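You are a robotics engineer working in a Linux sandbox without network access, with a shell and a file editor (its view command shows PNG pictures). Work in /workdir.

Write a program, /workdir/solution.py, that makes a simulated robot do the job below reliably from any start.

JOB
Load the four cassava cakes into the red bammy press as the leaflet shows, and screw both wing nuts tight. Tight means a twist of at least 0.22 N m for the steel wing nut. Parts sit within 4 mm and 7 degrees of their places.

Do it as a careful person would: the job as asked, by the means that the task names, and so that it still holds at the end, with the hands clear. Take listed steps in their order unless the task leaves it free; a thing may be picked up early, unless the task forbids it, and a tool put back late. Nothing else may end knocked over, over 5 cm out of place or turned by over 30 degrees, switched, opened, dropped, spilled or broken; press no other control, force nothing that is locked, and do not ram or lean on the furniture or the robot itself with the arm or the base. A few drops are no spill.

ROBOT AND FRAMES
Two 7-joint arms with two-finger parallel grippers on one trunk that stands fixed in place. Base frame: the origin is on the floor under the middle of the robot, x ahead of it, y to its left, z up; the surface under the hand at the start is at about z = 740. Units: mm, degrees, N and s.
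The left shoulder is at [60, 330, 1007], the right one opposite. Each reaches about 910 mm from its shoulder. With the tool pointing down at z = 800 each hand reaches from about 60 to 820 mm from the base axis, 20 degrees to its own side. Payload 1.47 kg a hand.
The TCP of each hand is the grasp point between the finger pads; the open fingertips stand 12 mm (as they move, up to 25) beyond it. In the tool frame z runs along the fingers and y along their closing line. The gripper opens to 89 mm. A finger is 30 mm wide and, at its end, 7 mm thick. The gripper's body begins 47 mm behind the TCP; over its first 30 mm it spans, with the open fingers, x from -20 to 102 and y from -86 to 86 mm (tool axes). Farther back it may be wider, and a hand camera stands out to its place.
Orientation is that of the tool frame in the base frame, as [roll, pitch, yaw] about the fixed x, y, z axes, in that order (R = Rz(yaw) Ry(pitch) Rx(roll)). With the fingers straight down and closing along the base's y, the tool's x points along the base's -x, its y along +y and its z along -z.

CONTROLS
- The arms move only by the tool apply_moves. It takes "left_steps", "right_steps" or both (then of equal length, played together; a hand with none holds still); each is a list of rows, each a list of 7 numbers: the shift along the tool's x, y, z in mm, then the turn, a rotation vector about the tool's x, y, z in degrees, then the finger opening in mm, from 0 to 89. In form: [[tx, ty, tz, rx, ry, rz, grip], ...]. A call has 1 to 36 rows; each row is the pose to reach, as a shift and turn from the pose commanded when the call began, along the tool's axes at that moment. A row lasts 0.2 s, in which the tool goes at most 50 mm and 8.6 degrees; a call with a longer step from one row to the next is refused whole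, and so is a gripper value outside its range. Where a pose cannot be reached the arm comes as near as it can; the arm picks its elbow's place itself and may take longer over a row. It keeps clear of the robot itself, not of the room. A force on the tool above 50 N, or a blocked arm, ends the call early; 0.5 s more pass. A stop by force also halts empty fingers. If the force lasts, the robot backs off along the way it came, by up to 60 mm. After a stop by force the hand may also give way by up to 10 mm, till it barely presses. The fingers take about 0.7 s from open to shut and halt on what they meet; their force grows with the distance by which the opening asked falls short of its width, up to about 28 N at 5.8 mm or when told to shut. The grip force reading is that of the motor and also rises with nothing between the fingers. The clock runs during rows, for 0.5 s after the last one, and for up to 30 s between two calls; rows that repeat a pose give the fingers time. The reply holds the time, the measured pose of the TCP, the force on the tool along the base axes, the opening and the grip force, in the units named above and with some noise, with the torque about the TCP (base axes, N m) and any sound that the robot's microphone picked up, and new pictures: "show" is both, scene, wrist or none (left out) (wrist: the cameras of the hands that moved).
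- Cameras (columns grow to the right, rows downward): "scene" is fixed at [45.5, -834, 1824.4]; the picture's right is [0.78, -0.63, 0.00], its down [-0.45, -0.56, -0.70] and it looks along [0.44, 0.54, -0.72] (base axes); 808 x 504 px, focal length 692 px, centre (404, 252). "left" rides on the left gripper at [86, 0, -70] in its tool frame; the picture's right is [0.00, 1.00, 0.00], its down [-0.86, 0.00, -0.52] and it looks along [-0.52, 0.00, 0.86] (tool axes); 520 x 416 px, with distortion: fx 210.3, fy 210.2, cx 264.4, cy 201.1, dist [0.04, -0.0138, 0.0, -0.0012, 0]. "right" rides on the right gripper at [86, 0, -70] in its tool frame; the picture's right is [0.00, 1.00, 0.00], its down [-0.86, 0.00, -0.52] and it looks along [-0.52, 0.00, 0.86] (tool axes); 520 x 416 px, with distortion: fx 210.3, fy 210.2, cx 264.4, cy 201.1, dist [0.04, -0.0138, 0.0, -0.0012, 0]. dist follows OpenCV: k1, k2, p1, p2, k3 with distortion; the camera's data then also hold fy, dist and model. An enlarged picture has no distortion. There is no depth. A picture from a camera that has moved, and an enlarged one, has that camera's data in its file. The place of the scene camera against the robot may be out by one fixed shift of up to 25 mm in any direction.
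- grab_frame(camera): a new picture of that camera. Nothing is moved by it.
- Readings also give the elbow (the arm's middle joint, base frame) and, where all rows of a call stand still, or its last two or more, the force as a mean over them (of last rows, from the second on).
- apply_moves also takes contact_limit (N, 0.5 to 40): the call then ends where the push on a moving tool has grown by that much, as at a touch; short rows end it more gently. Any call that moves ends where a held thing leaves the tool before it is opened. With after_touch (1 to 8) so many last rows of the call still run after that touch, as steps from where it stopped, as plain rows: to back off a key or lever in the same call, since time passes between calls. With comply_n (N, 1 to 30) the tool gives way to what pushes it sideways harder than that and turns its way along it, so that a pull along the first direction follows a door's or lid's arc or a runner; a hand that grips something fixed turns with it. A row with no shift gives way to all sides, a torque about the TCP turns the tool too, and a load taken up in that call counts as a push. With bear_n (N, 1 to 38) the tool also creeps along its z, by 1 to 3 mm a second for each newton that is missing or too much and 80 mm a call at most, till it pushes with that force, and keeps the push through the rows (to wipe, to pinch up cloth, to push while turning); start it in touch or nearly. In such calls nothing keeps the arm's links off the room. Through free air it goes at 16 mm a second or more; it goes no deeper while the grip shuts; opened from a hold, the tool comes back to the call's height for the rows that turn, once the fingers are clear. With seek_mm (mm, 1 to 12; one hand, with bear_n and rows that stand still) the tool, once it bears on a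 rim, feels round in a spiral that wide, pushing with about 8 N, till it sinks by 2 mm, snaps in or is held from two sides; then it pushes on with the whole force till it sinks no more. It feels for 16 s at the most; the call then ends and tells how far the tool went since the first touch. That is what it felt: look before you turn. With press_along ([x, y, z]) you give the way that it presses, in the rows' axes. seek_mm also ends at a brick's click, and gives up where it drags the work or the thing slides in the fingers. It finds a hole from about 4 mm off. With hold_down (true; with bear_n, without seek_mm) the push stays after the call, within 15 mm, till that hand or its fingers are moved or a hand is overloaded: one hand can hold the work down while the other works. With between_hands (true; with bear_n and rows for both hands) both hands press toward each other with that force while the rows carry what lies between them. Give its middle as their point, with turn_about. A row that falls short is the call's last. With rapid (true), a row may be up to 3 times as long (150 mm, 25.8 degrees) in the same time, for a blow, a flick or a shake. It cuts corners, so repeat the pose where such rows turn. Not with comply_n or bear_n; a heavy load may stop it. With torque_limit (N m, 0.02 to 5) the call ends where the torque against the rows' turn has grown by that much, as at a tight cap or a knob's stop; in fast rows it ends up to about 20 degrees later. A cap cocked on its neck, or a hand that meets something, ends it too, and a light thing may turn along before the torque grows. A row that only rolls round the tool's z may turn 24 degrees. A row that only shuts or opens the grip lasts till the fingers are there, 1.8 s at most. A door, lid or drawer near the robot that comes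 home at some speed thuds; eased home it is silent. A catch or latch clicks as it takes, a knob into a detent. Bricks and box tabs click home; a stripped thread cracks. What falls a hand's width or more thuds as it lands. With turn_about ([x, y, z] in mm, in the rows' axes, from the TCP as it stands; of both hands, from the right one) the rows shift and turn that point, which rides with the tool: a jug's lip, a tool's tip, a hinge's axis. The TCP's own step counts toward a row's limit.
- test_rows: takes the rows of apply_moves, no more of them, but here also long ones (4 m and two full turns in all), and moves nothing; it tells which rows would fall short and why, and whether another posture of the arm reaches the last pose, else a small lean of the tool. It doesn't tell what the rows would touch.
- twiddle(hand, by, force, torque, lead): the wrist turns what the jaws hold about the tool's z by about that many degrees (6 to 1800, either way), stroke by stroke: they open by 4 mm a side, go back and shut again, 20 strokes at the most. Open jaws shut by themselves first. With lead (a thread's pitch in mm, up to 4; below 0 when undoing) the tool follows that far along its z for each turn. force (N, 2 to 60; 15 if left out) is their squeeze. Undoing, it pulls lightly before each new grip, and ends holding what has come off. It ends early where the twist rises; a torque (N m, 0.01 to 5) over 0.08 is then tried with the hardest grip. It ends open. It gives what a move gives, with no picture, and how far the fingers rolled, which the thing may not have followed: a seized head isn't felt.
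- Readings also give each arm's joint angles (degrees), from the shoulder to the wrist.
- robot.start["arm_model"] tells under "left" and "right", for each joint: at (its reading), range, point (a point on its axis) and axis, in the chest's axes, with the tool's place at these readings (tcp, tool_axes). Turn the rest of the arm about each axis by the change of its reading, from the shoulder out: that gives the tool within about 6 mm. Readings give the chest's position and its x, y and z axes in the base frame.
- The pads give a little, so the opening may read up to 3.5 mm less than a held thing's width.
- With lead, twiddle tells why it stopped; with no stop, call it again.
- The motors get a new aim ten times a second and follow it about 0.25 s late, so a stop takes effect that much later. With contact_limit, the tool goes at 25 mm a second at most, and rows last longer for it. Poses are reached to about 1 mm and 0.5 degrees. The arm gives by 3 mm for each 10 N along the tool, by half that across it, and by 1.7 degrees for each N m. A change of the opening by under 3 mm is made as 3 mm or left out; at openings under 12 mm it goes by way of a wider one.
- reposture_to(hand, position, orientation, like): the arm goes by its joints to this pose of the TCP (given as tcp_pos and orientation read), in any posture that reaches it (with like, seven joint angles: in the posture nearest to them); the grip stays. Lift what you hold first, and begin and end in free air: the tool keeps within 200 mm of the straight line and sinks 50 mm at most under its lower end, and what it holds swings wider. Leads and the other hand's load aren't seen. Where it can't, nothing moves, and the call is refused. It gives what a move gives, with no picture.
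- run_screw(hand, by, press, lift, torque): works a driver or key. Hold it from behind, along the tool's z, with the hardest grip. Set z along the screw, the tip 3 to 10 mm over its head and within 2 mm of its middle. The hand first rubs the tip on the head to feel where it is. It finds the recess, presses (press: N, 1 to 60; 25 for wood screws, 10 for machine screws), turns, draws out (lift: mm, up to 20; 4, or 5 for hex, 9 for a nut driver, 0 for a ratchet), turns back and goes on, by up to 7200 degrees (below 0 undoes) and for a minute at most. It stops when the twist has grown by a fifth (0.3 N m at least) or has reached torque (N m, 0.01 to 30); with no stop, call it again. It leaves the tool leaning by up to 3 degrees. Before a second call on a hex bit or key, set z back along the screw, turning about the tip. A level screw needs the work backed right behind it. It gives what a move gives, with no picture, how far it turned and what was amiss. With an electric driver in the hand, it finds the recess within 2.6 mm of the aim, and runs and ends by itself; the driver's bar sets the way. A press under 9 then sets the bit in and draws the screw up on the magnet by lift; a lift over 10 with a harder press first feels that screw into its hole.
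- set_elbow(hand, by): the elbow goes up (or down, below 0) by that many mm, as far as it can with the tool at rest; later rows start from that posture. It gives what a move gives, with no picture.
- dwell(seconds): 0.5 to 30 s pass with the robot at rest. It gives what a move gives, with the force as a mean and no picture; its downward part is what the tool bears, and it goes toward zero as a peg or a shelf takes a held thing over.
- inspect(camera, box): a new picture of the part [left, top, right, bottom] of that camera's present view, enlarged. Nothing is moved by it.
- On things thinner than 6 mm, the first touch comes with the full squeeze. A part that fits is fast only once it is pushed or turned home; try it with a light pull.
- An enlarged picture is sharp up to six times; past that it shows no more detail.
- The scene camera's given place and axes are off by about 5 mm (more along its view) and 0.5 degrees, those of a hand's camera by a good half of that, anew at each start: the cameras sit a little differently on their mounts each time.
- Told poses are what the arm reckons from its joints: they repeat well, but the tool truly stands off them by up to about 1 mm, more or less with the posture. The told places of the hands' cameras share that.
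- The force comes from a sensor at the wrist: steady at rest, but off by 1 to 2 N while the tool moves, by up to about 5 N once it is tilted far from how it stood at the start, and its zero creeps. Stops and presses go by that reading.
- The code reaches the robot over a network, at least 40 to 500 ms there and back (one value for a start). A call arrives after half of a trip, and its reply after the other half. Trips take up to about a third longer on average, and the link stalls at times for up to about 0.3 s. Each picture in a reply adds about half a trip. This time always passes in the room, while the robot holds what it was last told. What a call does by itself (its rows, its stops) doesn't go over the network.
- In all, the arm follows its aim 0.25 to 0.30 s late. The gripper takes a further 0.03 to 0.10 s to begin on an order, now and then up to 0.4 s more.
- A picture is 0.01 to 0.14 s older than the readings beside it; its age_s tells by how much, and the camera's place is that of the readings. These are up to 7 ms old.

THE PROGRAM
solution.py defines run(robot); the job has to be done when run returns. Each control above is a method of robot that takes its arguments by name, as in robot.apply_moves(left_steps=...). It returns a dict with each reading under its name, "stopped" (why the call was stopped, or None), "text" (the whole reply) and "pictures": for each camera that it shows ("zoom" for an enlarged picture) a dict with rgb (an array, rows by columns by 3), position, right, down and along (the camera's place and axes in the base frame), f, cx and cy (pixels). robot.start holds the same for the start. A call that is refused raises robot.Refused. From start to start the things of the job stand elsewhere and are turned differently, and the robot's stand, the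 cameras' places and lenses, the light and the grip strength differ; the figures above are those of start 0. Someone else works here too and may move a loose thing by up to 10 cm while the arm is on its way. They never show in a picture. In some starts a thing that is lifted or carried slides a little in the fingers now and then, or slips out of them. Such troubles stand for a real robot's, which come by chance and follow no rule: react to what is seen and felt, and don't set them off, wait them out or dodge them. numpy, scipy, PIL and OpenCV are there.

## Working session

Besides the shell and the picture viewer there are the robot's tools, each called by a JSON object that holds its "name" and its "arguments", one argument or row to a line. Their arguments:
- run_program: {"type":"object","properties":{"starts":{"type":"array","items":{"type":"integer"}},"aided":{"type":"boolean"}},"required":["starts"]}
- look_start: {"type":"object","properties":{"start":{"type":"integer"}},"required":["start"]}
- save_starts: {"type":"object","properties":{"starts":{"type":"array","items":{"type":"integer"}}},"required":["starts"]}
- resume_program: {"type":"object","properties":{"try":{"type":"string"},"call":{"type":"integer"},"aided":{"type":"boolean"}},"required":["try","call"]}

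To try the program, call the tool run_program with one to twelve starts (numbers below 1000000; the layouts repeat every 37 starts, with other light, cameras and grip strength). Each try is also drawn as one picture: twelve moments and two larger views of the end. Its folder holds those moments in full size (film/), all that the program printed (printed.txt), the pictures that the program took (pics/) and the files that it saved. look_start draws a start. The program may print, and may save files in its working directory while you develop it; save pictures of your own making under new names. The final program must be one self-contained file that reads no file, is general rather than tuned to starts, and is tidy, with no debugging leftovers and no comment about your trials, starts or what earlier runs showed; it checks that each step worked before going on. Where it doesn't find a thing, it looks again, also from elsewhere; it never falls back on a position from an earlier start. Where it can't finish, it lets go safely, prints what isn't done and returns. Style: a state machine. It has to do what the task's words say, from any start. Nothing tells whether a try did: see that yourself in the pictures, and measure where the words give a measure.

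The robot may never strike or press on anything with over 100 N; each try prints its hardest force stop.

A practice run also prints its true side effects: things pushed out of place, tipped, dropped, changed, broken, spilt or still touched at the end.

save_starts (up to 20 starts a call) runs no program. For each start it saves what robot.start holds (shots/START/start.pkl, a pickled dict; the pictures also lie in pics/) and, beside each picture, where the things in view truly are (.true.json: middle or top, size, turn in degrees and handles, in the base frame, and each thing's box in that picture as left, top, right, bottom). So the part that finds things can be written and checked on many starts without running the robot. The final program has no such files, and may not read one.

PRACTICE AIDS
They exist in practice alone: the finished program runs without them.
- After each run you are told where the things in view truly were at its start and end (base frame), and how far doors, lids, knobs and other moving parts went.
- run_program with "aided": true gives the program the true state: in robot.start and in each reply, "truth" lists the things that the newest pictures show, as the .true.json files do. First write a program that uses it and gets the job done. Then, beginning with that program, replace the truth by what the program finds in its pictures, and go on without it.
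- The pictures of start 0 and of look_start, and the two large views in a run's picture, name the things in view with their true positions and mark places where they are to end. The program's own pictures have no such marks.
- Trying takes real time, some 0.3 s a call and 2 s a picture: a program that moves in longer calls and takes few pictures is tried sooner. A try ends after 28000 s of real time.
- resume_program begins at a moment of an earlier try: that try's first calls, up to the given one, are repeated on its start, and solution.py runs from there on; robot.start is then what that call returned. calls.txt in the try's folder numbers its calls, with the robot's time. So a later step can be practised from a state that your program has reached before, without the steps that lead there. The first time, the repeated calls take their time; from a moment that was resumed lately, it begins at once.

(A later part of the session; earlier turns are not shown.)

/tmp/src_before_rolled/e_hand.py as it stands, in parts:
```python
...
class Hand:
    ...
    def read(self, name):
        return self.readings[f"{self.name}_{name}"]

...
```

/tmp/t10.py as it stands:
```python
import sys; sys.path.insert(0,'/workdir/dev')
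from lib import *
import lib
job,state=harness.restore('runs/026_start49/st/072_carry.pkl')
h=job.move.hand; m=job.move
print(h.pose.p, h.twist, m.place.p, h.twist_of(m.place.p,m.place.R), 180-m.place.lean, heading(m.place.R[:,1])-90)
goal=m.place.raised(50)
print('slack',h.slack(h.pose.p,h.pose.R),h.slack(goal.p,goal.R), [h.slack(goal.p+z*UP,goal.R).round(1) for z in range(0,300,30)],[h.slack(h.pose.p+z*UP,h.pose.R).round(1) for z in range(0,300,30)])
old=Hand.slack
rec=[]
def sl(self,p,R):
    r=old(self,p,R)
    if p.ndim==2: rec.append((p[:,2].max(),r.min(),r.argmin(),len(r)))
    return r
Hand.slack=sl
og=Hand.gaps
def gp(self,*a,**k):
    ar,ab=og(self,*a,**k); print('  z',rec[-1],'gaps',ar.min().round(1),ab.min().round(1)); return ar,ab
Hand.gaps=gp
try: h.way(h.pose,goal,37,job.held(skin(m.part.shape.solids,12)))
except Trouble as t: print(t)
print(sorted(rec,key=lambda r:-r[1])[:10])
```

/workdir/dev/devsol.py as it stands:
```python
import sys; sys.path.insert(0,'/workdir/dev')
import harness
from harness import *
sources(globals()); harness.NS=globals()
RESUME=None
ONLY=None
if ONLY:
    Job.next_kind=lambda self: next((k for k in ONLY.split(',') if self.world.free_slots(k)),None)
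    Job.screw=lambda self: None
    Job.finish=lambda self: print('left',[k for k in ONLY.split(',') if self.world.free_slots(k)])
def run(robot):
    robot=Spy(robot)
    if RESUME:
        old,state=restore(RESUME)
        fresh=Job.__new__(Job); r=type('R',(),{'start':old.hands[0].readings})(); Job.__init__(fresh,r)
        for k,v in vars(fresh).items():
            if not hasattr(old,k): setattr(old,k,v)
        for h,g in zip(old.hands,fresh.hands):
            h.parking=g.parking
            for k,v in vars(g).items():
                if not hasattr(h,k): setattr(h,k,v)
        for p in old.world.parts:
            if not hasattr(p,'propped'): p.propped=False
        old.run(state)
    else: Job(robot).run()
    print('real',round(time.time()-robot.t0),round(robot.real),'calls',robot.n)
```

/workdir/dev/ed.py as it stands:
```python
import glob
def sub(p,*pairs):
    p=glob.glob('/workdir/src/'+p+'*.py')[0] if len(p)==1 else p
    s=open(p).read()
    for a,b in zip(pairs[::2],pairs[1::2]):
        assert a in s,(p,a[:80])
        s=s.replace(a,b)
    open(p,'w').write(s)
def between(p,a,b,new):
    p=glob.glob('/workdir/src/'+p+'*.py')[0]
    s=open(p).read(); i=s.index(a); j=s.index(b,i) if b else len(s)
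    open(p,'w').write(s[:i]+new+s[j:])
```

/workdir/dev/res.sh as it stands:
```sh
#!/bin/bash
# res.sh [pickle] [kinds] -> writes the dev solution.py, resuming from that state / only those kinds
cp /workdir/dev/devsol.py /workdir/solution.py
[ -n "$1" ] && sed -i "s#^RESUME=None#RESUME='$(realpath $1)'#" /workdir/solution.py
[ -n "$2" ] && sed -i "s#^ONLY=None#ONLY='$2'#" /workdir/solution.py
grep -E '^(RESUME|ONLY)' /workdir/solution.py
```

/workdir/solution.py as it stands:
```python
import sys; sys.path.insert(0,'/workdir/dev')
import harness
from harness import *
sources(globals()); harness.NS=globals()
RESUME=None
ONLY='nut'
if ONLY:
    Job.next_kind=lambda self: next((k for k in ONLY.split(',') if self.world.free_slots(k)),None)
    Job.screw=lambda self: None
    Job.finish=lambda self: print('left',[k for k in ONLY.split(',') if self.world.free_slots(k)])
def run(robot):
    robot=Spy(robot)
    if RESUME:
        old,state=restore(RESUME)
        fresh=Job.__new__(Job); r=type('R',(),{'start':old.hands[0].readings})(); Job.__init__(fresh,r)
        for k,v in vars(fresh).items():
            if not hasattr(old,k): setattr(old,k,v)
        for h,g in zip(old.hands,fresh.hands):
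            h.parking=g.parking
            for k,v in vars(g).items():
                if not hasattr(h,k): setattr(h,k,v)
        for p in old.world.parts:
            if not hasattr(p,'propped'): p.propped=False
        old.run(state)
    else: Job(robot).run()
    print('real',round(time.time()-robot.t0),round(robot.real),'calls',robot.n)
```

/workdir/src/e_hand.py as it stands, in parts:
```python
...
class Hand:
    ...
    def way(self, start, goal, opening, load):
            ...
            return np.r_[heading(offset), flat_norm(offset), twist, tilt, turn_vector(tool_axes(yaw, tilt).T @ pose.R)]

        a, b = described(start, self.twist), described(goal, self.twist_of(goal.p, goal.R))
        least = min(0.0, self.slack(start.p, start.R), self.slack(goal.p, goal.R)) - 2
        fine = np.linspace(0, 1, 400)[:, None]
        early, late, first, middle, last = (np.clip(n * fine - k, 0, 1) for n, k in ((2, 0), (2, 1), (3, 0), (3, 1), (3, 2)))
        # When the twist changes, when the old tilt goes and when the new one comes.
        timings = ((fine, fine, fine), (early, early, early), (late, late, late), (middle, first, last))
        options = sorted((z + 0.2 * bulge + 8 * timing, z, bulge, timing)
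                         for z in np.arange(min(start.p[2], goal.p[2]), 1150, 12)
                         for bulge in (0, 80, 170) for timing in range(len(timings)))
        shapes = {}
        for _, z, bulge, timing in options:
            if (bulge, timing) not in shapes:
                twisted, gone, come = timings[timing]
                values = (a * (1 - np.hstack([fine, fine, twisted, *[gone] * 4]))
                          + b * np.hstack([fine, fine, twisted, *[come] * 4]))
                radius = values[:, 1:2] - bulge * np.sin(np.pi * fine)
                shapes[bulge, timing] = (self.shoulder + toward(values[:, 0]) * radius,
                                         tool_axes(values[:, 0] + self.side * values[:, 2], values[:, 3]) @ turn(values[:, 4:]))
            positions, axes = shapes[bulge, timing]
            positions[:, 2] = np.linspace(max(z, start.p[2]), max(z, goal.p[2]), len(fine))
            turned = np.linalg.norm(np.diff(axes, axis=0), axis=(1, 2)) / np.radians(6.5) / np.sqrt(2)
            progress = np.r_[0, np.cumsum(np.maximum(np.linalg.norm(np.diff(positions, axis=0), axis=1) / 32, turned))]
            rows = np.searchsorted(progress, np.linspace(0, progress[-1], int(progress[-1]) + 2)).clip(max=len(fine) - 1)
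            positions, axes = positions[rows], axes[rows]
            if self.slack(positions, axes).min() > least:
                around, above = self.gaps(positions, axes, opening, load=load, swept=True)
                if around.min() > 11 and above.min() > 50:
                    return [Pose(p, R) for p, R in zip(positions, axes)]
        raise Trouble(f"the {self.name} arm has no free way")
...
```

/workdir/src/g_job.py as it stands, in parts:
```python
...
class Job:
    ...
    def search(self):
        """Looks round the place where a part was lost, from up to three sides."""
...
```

```bash
cd /workdir && python - <<'E'
import sys; sys.path.insert(0,'dev')
from ed import *
sub('e','''        options = sorted((z + 0.2 * bulge + 8 * timing, z, bulge, timing)
                         for z in np.arange(min(start.p[2], goal.p[2]), 1150, 12)
                         for bulge in (0, 80, 170) for timing in range(len(timings)))
        shapes = {}
        for _, z, bulge, timing in options:
''','''        options = sorted((z + 0.2 * bulge + 2 * arch + 8 * timing, z, bulge, arch, timing)
                         for z in np.arange(min(start.p[2], goal.p[2]), 1150, 12)
                         for bulge, arch in product((0, 80, 170), (0, 80)) for timing in range(len(timings)))
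        shapes, bow = {}, np.sin(np.pi * fine)
        for _, z, bulge, arch, timing in options:
''','''bulge * np.sin(np.pi * fine)''','''bulge * bow''',
'''            positions[:, 2] = np.linspace(max(z, start.p[2]), max(z, goal.p[2]), len(fine))
''','''            positions[:, 2] = np.linspace(max(z, start.p[2]), max(z, goal.p[2]), len(fine)) + arch * bow[:, 0]
''')
E
python /tmp/t10.py 2>&1 | tail -3 | cut -c1-300
cat > dev/build.py <<'E'
"""concatenates src/*.py into solution.py without the #dev lines"""
import glob,re,sys
parts=[]
for f in sorted(glob.glob('/workdir/src/*.py')):
    lines=[l for l in open(f).read().splitlines() if not l.rstrip().endswith('#dev')]
    parts.append('\n'.join(lines).strip('\n'))
text='\n\n\n'.join(parts)+'\n'
assert not re.search(r'\b(note|draw|stage)\(',text)
compile(text,'solution.py','exec')
open(sys.argv[1] if len(sys.argv)>1 else '/workdir/solution.py','w').write(text)
print(len(text.splitlines()),'lines; longest',max(map(len,text.splitlines())))
E
python dev/build.py /tmp/sol.py; python -m pyflakes /tmp/sol.py 2>&1 | head; dev/res.sh
```

```text
  z (np.float64(906.0944205496764), np.float64(7.1954297276465695), np.int64(0), 15) gaps -4.3 57.3
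  z (np.float64(929.9209024329183), np.float64(4.454578535938026), np.int64(0), 15) gaps 11.6 81.3
[(np.float64(817.2799321530634), np.float64(10.078650081825344), np.int64(0), 14), (np.float64(817.2799321530634), np.float64(10.078650081825344), np.int64(0), 14), (np.float64(817.2799321530634), np.float64(10.078650081825344), np.int64(0), 15), (np.float64(817.2799321530634), np.float64(10.0786500
1915 lines; longest 133
python3.13: No module named pyflakes
RESUME=None
ONLY=None
```

{"name": "run_program", "arguments": {
  "starts": [74,112,78,79,81,82,83,84,85,86,89,93],
  "aided": true
}}

```text
start 74: the program ran to its end; ended at 815 s after 401 calls; force stops 0; side effects: none; picture: runs/027_start74/film.png
truly, at the start (base frame, mm): press ring middle [602.0, 244.0, 758.0], turned 135.0 degrees; cassava cake middle [616.0, -384.0, 755.0], turned -90.0 degrees; wooden plunger middle [659.0, 132.0, 760.0], turned -44.0 degrees; press ring middle [437.0, 197.0, 758.0], turned -73.0 degrees; cassava cake middle [616.0, -464.0, 755.0], turned -90.0 degrees; wooden plunger middle [722.0, -33.0, 760.0], turned -78.0 degrees; press ring middle [707.0, 251.0, 758.0], turned 71.0 degrees; cassava cake middle [696.0, -384.0, 755.0], turned -90.0 degrees; wooden plunger middle [711.0, -121.0, 760.0], turned -113.0 degrees; press ring middle [498.0, 281.0, 758.0], turned -44.0 degrees; cassava cake middle [696.0, -464.0, 755.0], turned -90.0 degrees; wooden plunger middle [673.0, -193.0, 760.0], turned -79.0 degrees; press bar middle [467.0, -141.0, 749.0], turned -91.0 degrees; steel wing nut middle [728.0, 122.0, 751.0], turned -105.0 degrees; steel wing nut middle [708.0, -256.0, 751.0], turned -90.0 degrees
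truly, at the end (base frame, mm): press ring middle [592.0, 28.0, 778.0], turned 115.0 degrees; wooden plunger middle [592.0, 27.0, 802.0], turned -54.0 degrees; press ring middle [592.0, -169.0, 778.0], turned -112.0 degrees; cassava cake middle [592.0, -169.0, 771.0], turned -54.0 degrees; wooden plunger middle [594.0, -37.0, 802.0], turned -78.0 degrees; press ring middle [593.0, -104.0, 778.0], turned 41.0 degrees; wooden plunger middle [593.0, -104.0, 802.0], turned -103.0 degrees; press ring middle [593.0, -38.0, 778.0], turned -74.0 degrees; wooden plunger middle [592.0, -169.0, 802.0], turned -89.0 degrees; press bar middle [594.0, -71.0, 831.0], turned -90.0 degrees; steel wing nut middle [593.0, 82.0, 852.0], turned -109.0 degrees; steel wing nut middle [593.0, -224.0, 851.0], turned -39.0 degrees; leaflet middle [892.0, -71.0, 873.0], turned -90.0 degrees
The press is loaded and both nuts are tight.
real 930 754 calls 401

start 112: the program ran to its end; ended at 965 s after 476 calls; force stops 0; side effects: none; picture: runs/027_start112/film.png
truly, at the start (base frame, mm): press ring middle [460.0, 217.0, 758.0], turned 165.0 degrees; cassava cake middle [597.0, -437.0, 755.0], turned -111.0 degrees; wooden plunger middle [801.0, 112.0, 760.0], turned 154.0 degrees; press ring middle [640.0, 84.0, 758.0], turned -92.0 degrees; cassava cake middle [568.0, -512.0, 755.0], turned -111.0 degrees; wooden plunger middle [546.0, 30.0, 760.0], turned -106.0 degrees; press ring middle [723.0, 225.0, 758.0], turned -168.0 degrees; cassava cake middle [671.0, -466.0, 755.0], turned -111.0 degrees; wooden plunger middle [746.0, -169.0, 760.0], turned -75.0 degrees; press ring middle [538.0, 150.0, 758.0], turned 148.0 degrees; cassava cake middle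 [643.0, -540.0, 755.0], turned -111.0 degrees; wooden plunger middle [786.0, -303.0, 760.0], turned -119.0 degrees; press bar middle [487.0, -240.0, 749.0], turned 83.0 degrees; steel wing nut middle [750.0, 64.0, 749.0], turned -83.0 degrees; steel wing nut middle [725.0, -348.0, 751.0], turned -85.0 degrees
truly, at the end (base frame, mm): press ring middle [664.0, -174.0, 778.0], turned 126.0 degrees; wooden plunger middle [664.0, -108.0, 802.0], turned 133.0 degrees; press ring middle [664.0, -43.0, 778.0], turned -112.0 degrees; wooden plunger middle [663.0, -242.0, 802.0], turned -137.0 degrees; press ring middle [663.0, -109.0, 778.0], turned 161.0 degrees; wooden plunger middle [664.0, -43.0, 802.0], turned -65.0 degrees; press ring middle [664.0, -241.0, 778.0], turned 109.0 degrees; wooden plunger middle [664.0, -173.0, 802.0], turned -111.0 degrees; press bar middle [664.0, -141.0, 831.0], turned 90.0 degrees; steel wing nut middle [664.0, 12.0, 852.0], turned -40.0 degrees; steel wing nut middle [664.0, -294.0, 851.0], turned -95.0 degrees; leaflet middle [949.0, -127.0, 873.0], turned -87.0 degrees
Step 'set_in' did not work out: the cake has left the fingers
The press is loaded and both nuts are tight.
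real 1064 865 calls 476

start 78: the program ran to its end; ended at 893 s after 447 calls; force stops 0; side effects: none; picture: runs/027_start78/film.png
truly, at the start (base frame, mm): press ring middle [674.0, 148.0, 758.0], turned -150.0 degrees; cassava cake middle [614.0, -441.0, 755.0], turned -106.0 degrees; wooden plunger middle [703.0, -32.0, 760.0], turned -105.0 degrees; press ring middle [597.0, 107.0, 758.0], turned 2.0 degrees; cassava cake middle [592.0, -518.0, 755.0], turned -106.0 degrees; wooden plunger middle [791.0, 86.0, 760.0], turned -172.0 degrees; press ring middle [756.0, 187.0, 758.0], turned 34.0 degrees; cassava cake middle [691.0, -463.0, 755.0], turned -106.0 degrees; wooden plunger middle [535.0, -327.0, 760.0], turned 44.0 degrees; press ring middle [658.0, 42.0, 758.0], turned -111.0 degrees; cassava cake middle [669.0, -540.0, 755.0], turned -106.0 degrees; wooden plunger middle [439.0, -351.0, 760.0], turned 64.0 degrees; press bar middle [482.0, -95.0, 749.0], turned -88.0 degrees; steel wing nut middle [539.0, 183.0, 749.0], turned -160.0 degrees; steel wing nut middle [752.0, -376.0, 751.0], turned -67.0 degrees
truly, at the end (base frame, mm): press ring middle [629.0, -78.0, 778.0], turned -170.0 degrees; cassava cake middle [631.0, -276.0, 771.0], turned -85.0 degrees; wooden plunger middle [629.0, -78.0, 802.0], turned -105.0 degrees; press ring middle [629.0, -276.0, 778.0], turned -38.0 degrees; cassava cake middle [630.0, -79.0, 771.0], turned -60.0 degrees; wooden plunger middle [628.0, -144.0, 802.0], turned 168.0 degrees; press ring middle [629.0, -144.0, 778.0], turned -17.0 degrees; cassava cake middle [629.0, -144.0, 771.0], turned -84.0 degrees; wooden plunger middle [629.0, -209.0, 802.0], turned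 54.0 degrees; press ring middle [629.0, -209.0, 778.0], turned -159.0 degrees; cassava cake middle [627.0, -209.0, 771.0], turned -76.0 degrees; wooden plunger middle [630.0, -276.0, 802.0], turned 73.0 degrees; press bar middle [629.0, -177.0, 831.0], turned -90.0 degrees; steel wing nut middle [628.0, -24.0, 852.0], turned 160.0 degrees; steel wing nut middle [628.0, -330.0, 851.0], turned -34.0 degrees; leaflet middle [927.0, -177.0, 873.0], turned -90.0 degrees
Step 'carry' did not work out: stopped in row 11 (left hand): the held thing left the tool; the commanded pose is now the measured one
Step 'tighten' did not work out: the fingers missed the nut
The press is loaded and both nuts are tight.
real 994 823 calls 447

start 79: the program ran to its end; ended at 879 s after 391 calls; force stops 0; side effects: none; picture: runs/027_start79/film.png
truly, at the start (base frame, mm): press ring middle [676.0, 221.0, 758.0], turned -105.0 degrees; cassava cake middle [627.0, -384.0, 755.0], turned -116.0 degrees; wooden plunger middle [627.0, 286.0, 760.0], turned -138.0 degrees; press ring middle [651.0, 88.0, 758.0], turned 52.0 degrees; cassava cake middle [593.0, -456.0, 755.0], turned -116.0 degrees; wooden plunger middle [775.0, 67.0, 760.0], turned -129.0 degrees; press ring middle [725.0, 125.0, 758.0], turned 136.0 degrees; cassava cake middle [700.0, -419.0, 755.0], turned -116.0 degrees; wooden plunger middle [759.0, -19.0, 760.0], turned -80.0 degrees; press ring middle [455.0, 233.0, 758.0], turned -39.0 degrees; cassava cake middle [665.0, -491.0, 755.0], turned -116.0 degrees; wooden plunger middle [735.0, -276.0, 760.0], turned -98.0 degrees; press bar middle [531.0, -95.0, 749.0], turned -88.0 degrees; steel wing nut middle [616.0, 165.0,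 749.0], turned 62.0 degrees; steel wing nut middle [767.0, -342.0, 751.0], turned -91.0 degrees
truly, at the end (base frame, mm): press ring middle [664.0, -42.0, 778.0], turned -124.0 degrees; cassava cake middle [663.0, -42.0, 771.0], turned -87.0 degrees; wooden plunger middle [664.0, -42.0, 802.0], turned -169.0 degrees; press ring middle [664.0, -174.0, 778.0], turned 43.0 degrees; wooden plunger middle [662.0, -108.0, 802.0], turned -148.0 degrees; press ring middle [662.0, -109.0, 778.0], turned 115.0 degrees; cassava cake middle [663.0, -108.0, 771.0], turned -86.0 degrees; wooden plunger middle [665.0, -240.0, 802.0], turned -110.0 degrees; press ring middle [665.0, -240.0, 778.0], turned -89.0 degrees; wooden plunger middle [664.0, -175.0, 802.0], turned -88.0 degrees; press bar middle [664.0, -142.0, 832.0], turned -90.0 degrees; steel wing nut middle [664.0, 12.0, 854.0], turned -82.0 degrees; steel wing nut middle [664.0, -295.0, 851.0], turned -134.0 degrees; leaflet middle [962.0, -141.0, 873.0], turned -90.0 degrees
The press is loaded and both nuts are tight.
real 877 745 calls 391

start 81: the program ran to its end; ended at 899 s after 425 calls; force stops 0; side effects: none; picture: runs/027_start81/film.png
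truly, at the start (base frame, mm): press ring middle [644.0, 114.0, 758.0], turned -171.0 degrees; cassava cake middle [472.0, -537.0, 755.0], turned -77.0 degrees; wooden plunger middle [669.0, -101.0, 760.0], turned -88.0 degrees; press ring middle [733.0, 9.0, 758.0], turned 136.0 degrees; cassava cake middle [490.0, -615.0, 755.0], turned -77.0 degrees; wooden plunger middle [727.0, -157.0, 760.0], turned -93.0 degrees; press ring middle [577.0, 54.0, 758.0], turned 103.0 degrees; cassava cake middle [550.0, -520.0, 755.0], turned -77.0 degrees; wooden plunger middle [685.0, -231.0, 760.0], turned -64.0 degrees; press ring middle [506.0, -15.0, 758.0], turned 161.0 degrees; cassava cake middle [568.0, -598.0, 755.0], turned -77.0 degrees; wooden plunger middle [709.0, -366.0, 760.0], turned -88.0 degrees; press bar middle [385.0, -256.0, 749.0], turned 95.0 degrees; steel wing nut middle [510.0, 136.0, 749.0], turned 161.0 degrees; steel wing nut middle [704.0, -451.0, 751.0], turned -69.0 degrees
truly, at the end (base frame, mm): press ring middle [594.0, -113.0, 778.0], turned 169.0 degrees; wooden plunger middle [592.0, -245.0, 802.0], turned -98.0 degrees; press ring middle [593.0, -180.0, 778.0], turned 117.0 degrees; wooden plunger middle [593.0, -310.0, 802.0], turned -104.0 degrees; press ring middle [593.0, -245.0, 778.0], turned 73.0 degrees; wooden plunger middle [594.0, -113.0, 802.0], turned -53.0 degrees; press ring middle [593.0, -311.0, 778.0], turned 131.0 degrees; wooden plunger middle [593.0, -180.0, 802.0], turned -69.0 degrees; press bar middle [592.0, -213.0, 831.0], turned 90.0 degrees; steel wing nut middle [593.0, -365.0, 852.0], turned -10.0 degrees; steel wing nut middle [593.0, -59.0, 851.0], turned 163.0 degrees; leaflet middle [892.0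, -212.0, 873.0], turned -90.0 degrees
The press is loaded and both nuts are tight.
real 1035 830 calls 425

start 82: the program ran to its end; ended at 975 s after 448 calls; force stops 0; side effects: none; picture: runs/027_start82/film.png
truly, at the start (base frame, mm): press ring middle [582.0, -53.0, 758.0], turned 59.0 degrees; cassava cake middle [649.0, -390.0, 755.0], turned -104.0 degrees; wooden plunger middle [813.0, 178.0, 760.0], turned -4.0 degrees; press ring middle [562.0, 116.0, 758.0], turned -162.0 degrees; cassava cake middle [629.0, -468.0, 755.0], turned -104.0 degrees; wooden plunger middle [800.0, -70.0, 760.0], turned -86.0 degrees; press ring middle [582.0, 266.0, 758.0], turned -15.0 degrees; cassava cake middle [726.0, -410.0, 755.0], turned -104.0 degrees; wooden plunger middle [464.0, -270.0, 760.0], turned -17.0 degrees; press ring middle [676.0, 127.0, 758.0], turned -124.0 degrees; cassava cake middle [707.0, -487.0, 755.0], turned -104.0 degrees; wooden plunger middle [734.0, -255.0, 760.0], turned -78.0 degrees; press bar middle [486.0, -99.0, 749.0], turned -53.0 degrees; steel wing nut middle [778.0, 58.0, 749.0], turned -128.0 degrees; steel wing nut middle [786.0, -329.0, 751.0], turned -89.0 degrees
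truly, at the end (base frame, mm): press ring middle [664.0, -240.0, 778.0], turned 14.0 degrees; cassava cake middle [664.0, -174.0, 771.0], turned -86.0 degrees; wooden plunger middle [664.0, -43.0, 802.0], turned -35.0 degrees; press ring middle [663.0, -174.0, 778.0], turned 167.0 degrees; cassava cake middle [663.0, -42.0, 771.0], turned -68.0 degrees; wooden plunger middle [664.0, -110.0, 802.0], turned -76.0 degrees; press ring middle [664.0, -43.0, 778.0], turned -45.0 degrees; cassava cake middle [663.0, -110.0, 771.0], turned -89.0 degrees; wooden plunger middle [664.0, -240.0, 802.0], turned -18.0 degrees; press ring middle [664.0, -109.0, 778.0], turned -173.0 degrees; cassava cake middle [666.0, -241.0, 771.0], turned -86.0 degrees; wooden plunger middle [664.0, -173.0, 802.0], turned -68.0 degrees; press bar middle [663.0, -141.0, 831.0], turned -90.0 degrees; steel wing nut middle [664.0, -294.0, 852.0], turned 1.0 degrees; steel wing nut middle [664.0, 12.0, 851.0], turned 163.0 degrees; leaflet middle [962.0, -141.0, 873.0], turned -90.0 degrees
Step 'fetch' did not work out: the fingers missed the ring
Step 'carry' did not work out: stopped in row 5 (right hand): the held thing left the tool; the commanded pose is now the measured one
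The press is loaded and both nuts are tight.
real 1035 894 calls 448

start 83: the program ran to its end; ended at 1026 s after 441 calls; force stops 0; side effects: none; picture: runs/027_start83/film.png
truly, at the start (base frame, mm): press ring middle [556.0, 304.0, 758.0], turned 85.0 degrees; cassava cake middle [576.0, -426.0, 755.0], turned -66.0 degrees; wooden plunger middle [508.0, 120.0, 760.0], turned -107.0 degrees; press ring middle [608.0, 234.0, 758.0], turned 50.0 degrees; cassava cake middle [609.0, -499.0, 755.0], turned -66.0 degrees; wooden plunger middle [726.0, -59.0, 760.0], turned -106.0 degrees; press ring middle [668.0, 298.0, 758.0], turned 38.0 degrees; cassava cake middle [649.0, -393.0, 755.0], turned -66.0 degrees; wooden plunger middle [520.0, -227.0, 760.0], turned 120.0 degrees; press ring middle [704.0, 78.0, 758.0], turned -157.0 degrees; cassava cake middle [682.0, -466.0, 755.0], turned -66.0 degrees; wooden plunger middle [704.0, -230.0, 760.0], turned -95.0 degrees; press bar middle [441.0, -100.0, 749.0], turned 74.0 degrees; steel wing nut middle [683.0, 210.0, 749.0], turned -55.0 degrees; steel wing nut middle [749.0, -318.0, 749.0], turned 107.0 degrees
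truly, at the end (base frame, mm): press ring middle [628.0, -6.0, 778.0], turned 55.0 degrees; wooden plunger middle [629.0, -73.0, 802.0], turned -127.0 degrees; press ring middle [629.0, -205.0, 778.0], turned 50.0 degrees; cassava cake middle [629.0, -206.0, 771.0], turned -29.0 degrees; wooden plunger middle [628.0, -6.0, 802.0], turned -95.0 degrees; press ring middle [629.0, -139.0, 778.0], turned 9.0 degrees; wooden plunger middle [630.0, -204.0, 802.0], turned 120.0 degrees; press ring middle [629.0, -73.0, 778.0], turned 164.0 degrees; wooden plunger middle [629.0, -139.0, 802.0], turned -86.0 degrees; press bar middle [628.0, -106.0, 831.0], turned 90.0 degrees; steel wing nut middle [628.0, 47.0, 851.0], turned 167.0 degrees; steel wing nut middle [628.0, -259.0, 851.0], turned -123.0 degrees; leaflet middle [929.0, -90.0, 873.0], turned -91.0 degrees
The press is loaded and both nuts are tight.
real 1079 903 calls 441

start 84: the program ran to its end; ended at 821 s after 415 calls; force stops 0; side effects: none; picture: runs/027_start84/film.png
truly, at the start (base frame, mm): press ring middle [574.0, -19.0, 758.0], turned 105.0 degrees; cassava cake middle [551.0, -499.0, 755.0], turned -90.0 degrees; wooden plunger middle [735.0, -90.0, 760.0], turned -85.0 degrees; press ring middle [540.0, 117.0, 758.0], turned 165.0 degrees; cassava cake middle [551.0, -579.0, 755.0], turned -90.0 degrees; wooden plunger middle [781.0, -161.0, 760.0], turned -115.0 degrees; press ring middle [749.0, 190.0, 758.0], turned -51.0 degrees; cassava cake middle [631.0, -500.0, 755.0], turned -90.0 degrees; wooden plunger middle [754.0, -237.0, 760.0], turned -81.0 degrees; press ring middle [791.0, 18.0, 758.0], turned -78.0 degrees; cassava cake middle [631.0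, -580.0, 755.0], turned -90.0 degrees; wooden plunger middle [769.0, -324.0, 760.0], turned -90.0 degrees; press bar middle [484.0, -138.0, 749.0], turned -57.0 degrees; steel wing nut middle [628.0, 148.0, 749.0], turned 72.0 degrees; steel wing nut middle [778.0, -399.0, 751.0], turned -123.0 degrees
truly, at the end (base frame, mm): press ring middle [665.0, -245.0, 778.0], turned 85.0 degrees; wooden plunger middle [666.0, -245.0, 802.0], turned -94.0 degrees; press ring middle [664.0, -310.0, 778.0], turned 124.0 degrees; wooden plunger middle [662.0, -178.0, 802.0], turned -134.0 degrees; press ring middle [664.0, -113.0, 778.0], turned -82.0 degrees; wooden plunger middle [664.0, -113.0, 802.0], turned -72.0 degrees; press ring middle [663.0, -178.0, 778.0], turned -169.0 degrees; wooden plunger middle [664.0, -310.0, 802.0], turned -90.0 degrees; press bar middle [663.0, -213.0, 831.0], turned -90.0 degrees; steel wing nut middle [664.0, -59.0, 851.0], turned 0.0 degrees; steel wing nut middle [664.0, -365.0, 853.0], turned -30.0 degrees; leaflet middle [962.0, -212.0, 873.0], turned -90.0 degrees
The press is loaded and both nuts are tight.
real 940 757 calls 415

start 85: the program ran to its end; ended at 1023 s after 462 calls; force stops 0; side effects: none; picture: runs/027_start85/film.png
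truly, at the start (base frame, mm): press ring middle [431.0, 262.0, 758.0], turned 8.0 degrees; cassava cake middle [558.0, -381.0, 755.0], turned -114.0 degrees; wooden plunger middle [799.0, 136.0, 760.0], turned 165.0 degrees; press ring middle [591.0, 166.0, 758.0], turned 109.0 degrees; cassava cake middle [526.0, -454.0, 755.0], turned -114.0 degrees; wooden plunger middle [685.0, -72.0, 760.0], turned -90.0 degrees; press ring middle [372.0, 52.0, 758.0], turned -40.0 degrees; cassava cake middle [631.0, -413.0, 755.0], turned -114.0 degrees; wooden plunger middle [681.0, -204.0, 760.0], turned -52.0 degrees; press ring middle [707.0, 74.0, 758.0], turned -95.0 degrees; cassava cake middle [599.0, -486.0, 755.0], turned -114.0 degrees; wooden plunger middle [663.0, -262.0, 760.0], turned -70.0 degrees; press bar middle [388.0, -177.0, 749.0], turned -59.0 degrees; steel wing nut middle [514.0, -105.0, 749.0], turned -6.0 degrees; steel wing nut middle [740.0, -351.0, 751.0], turned -80.0 degrees
truly, at the end (base frame, mm): press ring middle [593.0, -241.0, 778.0], turned -42.0 degrees; wooden plunger middle [594.0, -109.0, 802.0], turned 145.0 degrees; press ring middle [592.0, -43.0, 778.0], turned 96.0 degrees; wooden plunger middle [593.0, -241.0, 802.0], turned -100.0 degrees; press ring middle [593.0, -174.0, 778.0], turned -64.0 degrees; cassava cake middle [595.0, -108.0, 771.0], turned -86.0 degrees; wooden plunger middle [592.0, -42.0, 802.0], turned -34.0 degrees; press ring middle [594.0, -109.0, 778.0], turned -116.0 degrees; wooden plunger middle [593.0, -173.0, 802.0], turned -61.0 degrees; press bar middle [594.0, -142.0, 831.0], turned -90.0 degrees; steel wing nut middle [593.0, 12.0, 851.0], turned -50.0 degrees; steel wing nut middle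 [593.0, -294.0, 851.0], turned 7.0 degrees; leaflet middle [894.0, -140.0, 873.0], turned -91.0 degrees; blue enamel tray middle [579.0, -433.0, 746.0], turned -114.0 degrees
Step 'carry' did not work out: stopped in row 14 (right hand): the held thing left the tool; the commanded pose is now the measured one
Step 'fetch' did not work out: the fingers missed the bar
The press is loaded and both nuts are tight.
real 1086 900 calls 462

start 86: the program ran to its end; ended at 954 s after 440 calls; force stops 0; side effects: none; picture: runs/027_start86/film.png
truly, at the start (base frame, mm): press ring middle [463.0, 174.0, 758.0], turned 41.0 degrees; cassava cake middle [529.0, -509.0, 755.0], turned -109.0 degrees; wooden plunger middle [664.0, -49.0, 760.0], turned -81.0 degrees; press ring middle [441.0, 62.0, 758.0], turned -56.0 degrees; cassava cake middle [504.0, -585.0, 755.0], turned -109.0 degrees; wooden plunger middle [675.0, -151.0, 760.0], turned -62.0 degrees; press ring middle [666.0, 145.0, 758.0], turned -111.0 degrees; cassava cake middle [605.0, -534.0, 755.0], turned -109.0 degrees; wooden plunger middle [721.0, -240.0, 760.0], turned -70.0 degrees; press ring middle [626.0, 40.0, 758.0], turned -43.0 degrees; cassava cake middle [579.0, -610.0, 755.0], turned -109.0 degrees; wooden plunger middle [669.0, -313.0, 760.0], turned -78.0 degrees; press bar middle [465.0, -233.0, 749.0], turned -100.0 degrees; steel wing nut middle [717.0, -4.0, 749.0], turned 65.0 degrees; steel wing nut middle [718.0, -396.0, 751.0], turned -82.0 degrees
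truly, at the end (base frame, mm): press ring middle [593.0, -246.0, 778.0], turned 1.0 degrees; wooden plunger middle [593.0, -178.0, 802.0], turned -90.0 degrees; press ring middle [592.0, -178.0, 778.0], turned -91.0 degrees; wooden plunger middle [593.0, -312.0, 802.0], turned -82.0 degrees; press ring middle [594.0, -113.0, 778.0], turned -132.0 degrees; cassava cake middle [592.0, -246.0, 771.0], turned -76.0 degrees; wooden plunger middle [593.0, -246.0, 802.0], turned -70.0 degrees; press ring middle [593.0, -311.0, 778.0], turned -73.0 degrees; wooden plunger middle [593.0, -113.0, 802.0], turned -58.0 degrees; press bar middle [592.0, -212.0, 831.0], turned -90.0 degrees; steel wing nut middle [593.0, -365.0, 851.0], turned 38.0 degrees; steel wing nut middle [593.0, -59.0, 851.0], turned 154.0 degrees; leaflet middle [892.0, -212.0, 873.0], turned -90.0 degrees
The press is loaded and both nuts are tight.
real 1128 912 calls 440

start 89: the program ran to its end; ended at 1071 s after 487 calls; force stops 0; side effects: none; picture: runs/027_start89/film.png
truly, at the start (base frame, mm): press ring middle [528.0, 76.0, 758.0], turned 132.0 degrees; cassava cake middle [599.0, -589.0, 755.0], turned -115.0 degrees; wooden plunger middle [530.0, -78.0, 760.0], turned 97.0 degrees; press ring middle [603.0, 32.0, 758.0], turned -97.0 degrees; cassava cake middle [564.0, -661.0, 755.0], turned -115.0 degrees; wooden plunger middle [702.0, 74.0, 760.0], turned 50.0 degrees; press ring middle [792.0, 121.0, 758.0], turned -175.0 degrees; cassava cake middle [671.0, -623.0, 755.0], turned -115.0 degrees; wooden plunger middle [724.0, -343.0, 760.0], turned -87.0 degrees; press ring middle [691.0, -87.0, 758.0], turned -115.0 degrees; cassava cake middle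 [637.0, -695.0, 755.0], turned -115.0 degrees; wooden plunger middle [663.0, -390.0, 760.0], turned -117.0 degrees; press bar middle [447.0, -274.0, 749.0], turned -96.0 degrees; steel wing nut middle [659.0, -163.0, 749.0], turned 64.0 degrees; steel wing nut middle [683.0, -467.0, 751.0], turned -77.0 degrees
truly, at the end (base frame, mm): press ring middle [592.0, -316.0, 778.0], turned 92.0 degrees; wooden plunger middle [594.0, -380.0, 802.0], turned 67.0 degrees; press ring middle [594.0, -183.0, 778.0], turned -116.0 degrees; wooden plunger middle [591.0, -316.0, 802.0], turned 0.0 degrees; press ring middle [594.0, -250.0, 778.0], turned 156.0 degrees; wooden plunger middle [594.0, -250.0, 802.0], turned -78.0 degrees; press ring middle [594.0, -381.0, 778.0], turned -144.0 degrees; wooden plunger middle [595.0, -183.0, 802.0], turned -98.0 degrees; press bar middle [593.0, -283.0, 831.0], turned -90.0 degrees; steel wing nut middle [593.0, -130.0, 851.0], turned -171.0 degrees; steel wing nut middle [593.0, -436.0, 852.0], turned -133.0 degrees; leaflet middle [892.0, -283.0, 873.0], turned -90.0 degrees
Step 'set_in' did not work out: the cake has left the fingers
The press is loaded and both nuts are tight.
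real 1164 909 calls 487

start 93: the program ran to its end; ended at 984 s after 437 calls; force stops 0; side effects: none; picture: runs/027_start93/film.png
truly, at the start (base frame, mm): press ring middle [469.0, 89.0, 758.0], turned 125.0 degrees; cassava cake middle [604.0, -401.0, 755.0], turned -58.0 degrees; wooden plunger middle [726.0, 69.0, 760.0], turned -142.0 degrees; press ring middle [432.0, 170.0, 758.0], turned 104.0 degrees; cassava cake middle [647.0, -468.0, 755.0], turned -58.0 degrees; wooden plunger middle [727.0, -47.0, 760.0], turned -113.0 degrees; press ring middle [664.0, 232.0, 758.0], turned 172.0 degrees; cassava cake middle [672.0, -358.0, 755.0], turned -58.0 degrees; wooden plunger middle [756.0, -126.0, 760.0], turned -85.0 degrees; press ring middle [602.0, 121.0, 758.0], turned -101.0 degrees; cassava cake middle [715.0, -426.0, 755.0], turned -58.0 degrees; wooden plunger middle [435.0, -325.0, 760.0], turned -106.0 degrees; press bar middle [528.0, -106.0, 749.0], turned -90.0 degrees; steel wing nut middle [762.0, 174.0, 749.0], turned -82.0 degrees; steel wing nut middle [723.0, -251.0, 749.0], turned 140.0 degrees
truly, at the end (base frame, mm): press ring middle [629.0, -139.0, 778.0], turned 96.0 degrees; cassava cake middle [629.0, -75.0, 771.0], turned -19.0 degrees; wooden plunger middle [628.0, -8.0, 802.0], turned -152.0 degrees; press ring middle [629.0, -206.0, 778.0], turned 65.0 degrees; cassava cake middle [628.0, -139.0, 771.0], turned -28.0 degrees; wooden plunger middle [629.0, -74.0, 802.0], turned -112.0 degrees; press ring middle [629.0, -8.0, 778.0], turned 152.0 degrees; cassava cake middle [630.0, -8.0, 771.0], turned -29.0 degrees; wooden plunger middle [629.0, -139.0, 802.0], turned -84.0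 degrees; press ring middle [629.0, -73.0, 778.0], turned -110.0 degrees; cassava cake middle [628.0, -207.0, 771.0], turned -38.0 degrees; wooden plunger middle [628.0, -205.0, 802.0], turned -95.0 degrees; press bar middle [627.0, -105.0, 831.0], turned -90.0 degrees; steel wing nut middle [628.0, 47.0, 851.0], turned 140.0 degrees; steel wing nut middle [628.0, -259.0, 851.0], turned -63.0 degrees; leaflet middle [927.0, -106.0, 873.0], turned -90.0 degrees
The press is loaded and both nuts are tight.
real 1068 888 calls 437
```

```bash
cd /workdir; cat > dev/odd.sh <<'E'
#!/bin/bash
# only the lines of sm.sh with something odd in them
/workdir/dev/sm.sh $1 | grep -vE '^[0-9]+ (ring|cake|plunger|nut) [lr][0-9] c[0-9]+ \[[^]]*\] [0-9] t[0-9]+ [0-9]+ *(untangle *)*$' | grep -vE '^(untangle *)*$' | sed -E 's/untangle//g; s/stopped in row ([0-9]+) \((left|right) hand\): the held thing left[^;]*;[^;]*;/LEFT r\1;/; s/ +/ /g'
E
chmod +x dev/odd.sh; dev/odd.sh 027 | cut -c1-420
```

```text
== /workdir/runs/027_start112
35 missing [] 
51 ring l2 c20 [723 224 758 ] 0 t20 20 lowered:@65[0.9, -0.6, 6.8] sought:@66[-0.6, -0.5, -0.2] 
145 cake r2 c16 [643 -540 755 ] 0 t0 0 @151 TROUBLE the cake has left the fingers; SEARCH@153 slot@155:cake2,0.32 
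155 missing ['cake'] slot@157:cake2,0.33 
157 missing ['cake'] slot@159:cake2,0.47 
159 missing ['cake'] 
182 missing [] 
197 plunger r3 c19 [748 -163 760 ] 0 t10 10 pick@199:[-2, -4, 0] 
212 plunger r0 c20 [546 33 760 ] 0 t5 5 held@219:0.84,[1, 0, 0],3.1 
239 plunger l2 c25 [803 120 760 ] 0 t20 20 pick@243:[-4, -10, 0] 
256 bar r0 c18 [488 -237 749 ] 0 t0 0 @259 stud 1.0 20 [0.44 0.9 0. ]; @260 stud 0.9 70 [ 0.63 -1.12 -0. ]; @273 wiggled: off [ 0.24 0.1 -2.02]; 
276 nut r0 c32 [726 -346 751 ] 0 t0 0 held@283:0.9,[-1, 0, 4],1.0 
291 nut lN c117 [750 63 748] 90 t10 58 held@299:0.89,[-1, 1, 1],27.8 @301 set down: left 0.3; 
304 nut l1 c10 [606 163 751 ] 0 t0 0 turn@370:1740/1735F turn@415:1568/1562F turn@443:632/1286T turn@461:471/1276T turn@472:23/971T REVIEW@474 slot@476:bar0,0.57
== /workdir/runs/027_start74
35 missing [] 
209 bar r0 c18 [468 -140 749 ] 0 t0 0 @212 stud 1.0 20 [ 0.83 -0.63 -0. ]; @213 stud 0.9 71 [ 0.71 -1.02 -0. ]; @228 wiggled: off [ 0.13 -0.45 -1.69]; 
243 nut l1 c7 [726 122 751 ] 0 t10 10 turn@300:1744/1738F turn@350:1810/1807F turn@365:328/1159T turn@387:464/1428T turn@397:29/811T REVIEW@399 slot@401:bar0,0.65
== /workdir/runs/027_start78
33 missing [] 
62 ring r1 c20 [656 42 758 ] 0 t5 5 pick@65:[0, 0, 0]False 
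65 ring r1 c21 [658 100 758 ] 0 t10 10 pick@67:[0, 0, 0]False 
82 ring l2 c23 [754 186 758 ] 0 t10 10 @89 TROUBLE LEFT r11; SEARCH@91 slot@93:ring2,0.0 
93 missing [] 
108 cake r3 c16 [591 -518 755 ] 0 t0 0 held@116:0.91,[0, 0, 3],0.3 
121 cake r2 c16 [689 -464 755 ] 0 t0 0 tgt@128:0.87,[-1.5, 2.0, 0.4] 
224 bar r0 c19 [481 -96 749 ] 0 t0 0 @227 stud 1.0 20 [-1.02 1.66 0. ]; @228 stud 0.98 46 [-1.09 -3.13 -0. ]; @239 wiggled: off [-0.33 0.21 -1.91]; 
259 nut lN c43 [538 182 749] 90 t5 58 held@271:0.87,[-1, 1, -1],26.2 @273 set down: left -0.1; 
276 nut l1 c5 [542 147 751 ] 0 t0 0 tgt@284:0.82,[1.1, -2.0, 0.1] turn@335:1713/1708F turn@385:1594/1589F nutq@389:0.61 turn@406:579/1382T turn@425:494/1359T nutq@429:0.61 @432 TROUBLE the fingers missed the nut; turn@442:33/900T REVIEW@444 slot@447:bar0,0.73
== /workdir/runs/027_start79
34 missing [] 
211 bar r0 c20 [531 -96 749 ] 0 t0 0 @213 stud 1.0 28 [ 0.91 0.28 -0. ]; @214 stud 0.96 47 [ 0.91 -2.08 -0. ]; @225 wiggled: off [ 0.03 -0.09 -1.81]; slot@228:bar0,0.71 
240 nut lN c40 [615 165 749] 90 t5 58 held@249:0.88,[-1, 1, -1],25.8 @251 set down: left 0.3; 
254 nut l1 c10 [606 161 751 ] 0 t0 0 turn@310:1532/1526F turn@354:1630/1635F nutq@356:0.62 turn@376:602/1276T turn@386:26/1563T REVIEW@388 slot@391:bar0,0.68
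== /workdir/runs/027_start81
34 missing [] 
34 ring l3 c15 [645 111 758 ] 0 t5 5 pick@37:[0, 4, 0] 
112 cake r3 c16 [472 -538 755 ] 0 t0 0 slot@127:cake3,0.86 
139 cake r2 c16 [489 -616 755 ] 0 t0 0 tgt@147:0.84,[-1.4, -2.2, 0.4] 
155 plunger r0 c19 [727 -155 760 ] 0 t10 10 pick@157:[0, -3, 0] 
210 bar r0 c23 [384 -256 749 ] 0 t0 0 @212 stud 0.94 32 [-1.12 -1.45 0. ]; @213 stud 0.92 72 [-1.36 -3.55 -0. ]; @225 wiggled: off [-0.18 0.05 -2.22]; slot@228:bar0,0.74 
244 nut lN c40 [511 134 748] 89 t5 58 pick@248:[0, 3, 0] held@253:0.87,[-2, 1, 1],27.2 @255 set down: left 0.1; 
258 nut r0 c5 [537 86 751 ] 0 t0 0 turn@323:1731/1726F turn@382:1876/1870F turn@399:500/1444T turn@412:246/1223T turn@421:24/1064T REVIEW@423
== /workdir/runs/027_start82
35 missing [] 
35 ring l3 c18 [677 127 758 ] 0 t5 5 @40 TROUBLE the fingers missed the ring; SEARCH@42 slot@44:ring0,0.0 slot@44:ring1,0.0 slot@44:ring2,0.0 slot@44:ring3,0.0 
44 missing [] 
75 ring r0 c15 [583 -53 758 ] 0 t0 0 @82 TROUBLE LEFT r5; SEARCH@84 slot@86:ring0,0.33 slot@86:ring1,0.26 
86 missing [] 
102 ring r1 c13 [561 115 758 ] 0 t0 0 lowered:@114[0.4, 1.1, 7.1] sought:@115[-1.3, -0.0, -0.2] 
231 bar r0 c20 [486 -98 749 ] 0 t0 0 @233 stud 1.0 28 [1.21 0.55 0. ]; @234 stud 1.0 48 [ 1. -2.37 0. ]; @247 wiggled: off [-0.03 0.22 -2.06]; 
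265 nut lN c67 [778 59 749] 89 t20 42 held@276:0.8,[0, 0, 2],28.0 @278 set down: left 0.2; 
281 nut r0 c4 [480 34 751 ] 0 t0 0 turn@336:1394/1389F turn@387:1756/1750F nutq@391:0.59 turn@408:555/1376T turn@433:592/1534T turn@443:23/915T REVIEW@445 slot@448:bar0,0.74
== /workdir/runs/027_start83
37 missing [] 
214 bar r0 c20 [442 -100 749 ] 0 t0 0 @216 stud 1.0 20 [ 1.62 -0.97 0. ]; @217 stud 0.98 50 [ 1.37 -2.49 0. ]; lowered:@228[0.9, 0.5, 2.3] @230 wiggled: off [ 0.68 -0.5 -1.14]; 
233 nut lN c41 [681 211 749] 91 t5 58 held@241:0.88,[-3, 1, 0],26.5 @243 set down: left -0.2; 
260 nut rN c82 [748 -317 749] 90 t0 58 held@269:0.89,[0, 0, 1],31.8 @271 set down: left -0.6; 
274 nut r0 c4 [454 -166 751 ] 0 t0 0 turn@329:1493/1488F turn@381:1744/1739F turn@402:598/1328T turn@424:606/1563T turn@435:24/692T REVIEW@437
== /workdir/runs/027_start84
34 missing [] 
63 ring l3 c23 [746 186 758 ] 0 t30 30 pick@66:[3, 3, 0] 
204 bar r0 c20 [482 -139 749 ] 0 t0 0 @206 stud 0.96 28 [-1.74 -0.36 0. ]; @207 stud 0.93 54 [-1.75 -4.06 -0. ]; @221 wiggled: off [-0.2 -0.43 -1.95]; slot@224:bar0,0.73 
240 nut lN c42 [627 147 748] 90 t5 58 held@249:0.88,[-2, 0, 2],26.0 @251 set down: left 0.9; 
254 nut r1 c12 [607 119 751 ] 0 t5 5 turn@318:1662/1657F turn@366:1691/1686F turn@392:877/1456T turn@401:76/1551T turn@411:24/881T REVIEW@413
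== /workdir/runs/027_start85
34 missing [] 
82 ring r0 c16 [434 261 758 ] 0 t5 5 pick@84:[-3, 0, 0] @88 TROUBLE LEFT r14; SEARCH@90 slot@92:ring0,0.0 
92 missing [] 
220 bar r0 c21 [388 -176 749 ] 0 t0 0 @223 stud 1.0 20 [-0.32 1.4 0. ]; @224 stud 0.91 70 [-0.45 1.58 -0. ]; @231 TROUBLE the fingers missed the bar; SEARCH@233 slot@235:bar0,0.15 
235 missing [] 
235 bar r0 c19 [423 -123 749 ] 0 t0 0 @237 stud 1.0 20 [0.01 0.08 0. ]; @238 stud 0.94 69 [ 0.05 0.99 -0. ]; @252 wiggled: off [ 0.15 -0.44 -1.36]; slot@255:bar0,0.69 
268 nut rN c110 [513 -115 748] 90 t5 5 pick@271:[-1, 9, 0] 
271 nut lN c157 [513 -105 749] 91 t10 32 held@280:0.77,[0, 1, -1],120.9 @282 set down: left 0.3; 
285 nut lN c108 [415 -77 749] 91 t5 59 held@293:0.8,[-1, 1, 1],30.2 @295 set down: left 0.3; 
298 nut l1 c1 [415 -85 751 ] 0 t0 0 turn@367:1926/1920F turn@409:1603/1597F turn@432:515/1077T turn@449:282/1165T turn@458:24/869T REVIEW@460
== /workdir/runs/027_start86
33 missing [] 
213 bar r0 c20 [464 -234 749 ] 0 t0 0 @215 stud 1.0 20 [-1.02 1.36 0. ]; @216 stud 0.87 70 [-1.17 2.7 -0. ]; @228 wiggled: off [-0.37 0.44 -1.59]; slot@231:bar0,0.7 
246 nut lN c102 [716 -5 749] 91 t10 10 
250 nut lN c80 [717 -6 749] 91 t10 21 held@258:0.87,[-1, 0, 1],122.1 @260 set down: left 0.6; 
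263 nut lN c116 [592 91 748] 92 t5 61 held@270:0.83,[-2, 0, 3],25.4 @272 set down: left -0.2; 
275 nut r0 c1 [595 84 751 ] 0 t0 0 turn@332:1410/1405F turn@383:1858/1853F turn@400:516/1391T turn@427:730/1797T turn@436:24/805T REVIEW@438
== /workdir/runs/027_start89
34 missing [] 
49 ring r3 c13 [600 29 758 ] 0 t0 0 tgt@56:0.59,[-1.1, -0.4, 0.2] 
101 missing [] 
101 ring lN c35 [652 213 765] 82 t10 58 pick@105:[0, 0, 0]False SEARCH@105 slot@107:ring2,0.0 
107 missing ['ring'] slot@109:ring2,0.0 
109 missing [] 
109 ring lN c37 [591 298 765] 92 t30 58 pick@111:[0, 0, 0]False SEARCH@111 slot@113:ring2,0.0 
113 missing ['ring'] slot@115:ring2,0.0 
115 missing [] 
115 ring lN c23 [778 129 765 ] 90 t20 20 pick@117:[0, 0, 0]False 
174 cake r2 c16 [636 -696 755 ] 0 t5 5 @180 TROUBLE the cake has left the fingers; SEARCH@182 slot@184:cake2,0.37 
184 missing ['cake'] slot@186:cake2,0.33 
186 missing ['cake'] slot@188:cake2,0.4 
188 missing ['cake'] 
208 missing [] 
208 cake r2 c16 [627 -598 755 ] 0 t0 0 slot@221:cake2,0.69 NUDGE@221 @226 nudged: left 0.4; 
288 bar r0 c20 [445 -274 749 ] 0 t0 0 @290 stud 1.0 20 [-1.26 -0.58 0. ]; @291 stud 1.0 52 [-1.1 -4.26 0. ]; @306 wiggled: off [ 0.78 -0.22 -1.71]; slot@309:bar0,0.68 
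322 nut rN c90 [658 -164 749] 89 t5 58 held@331:0.86,[-1, 1, 2],27.5 @333 set down: left -0.0; 
336 nut r1 c4 [537 12 751 ] 0 t0 0 turn@401:1872/1867F turn@450:1747/1741F turn@474:666/1678T turn@483:27/1251T REVIEW@485 slot@487:bar0,0.74
== /workdir/runs/027_start93
35 missing [] 
207 bar r0 c23 [528 -105 749 ] 0 t0 0 @210 stud 1.0 20 [1.7 0.75 0. ]; @211 stud 0.96 48 [ 1.8 -4.26 0. ]; @226 wiggled: off [-0.22 0.38 -1.85]; slot@229:bar0,0.74 
229 nut lN c45 [760 173 749] 90 t10 58 held@237:0.88,[-3, 2, 1],21.4 @239 set down: left -0.0; 
255 nut rN c49 [723 -250 749] 91 t5 58 held@265:0.87,[-1, 0, 2],26.0 @267 set down: left 1.1; 
270 nut r0 c4 [454 -163 751 ] 0 t0 0 lowered:@283[-0.1, -0.1, 1.9] sought:@284[0.7, 0.9, -1.1] turn@323:1305/1300F turn@369:1611/1606F turn@396:782/1439T turn@421:735/1822T turn@431:25/899T REVIEW@433 slot@437:bar0,0.59
```

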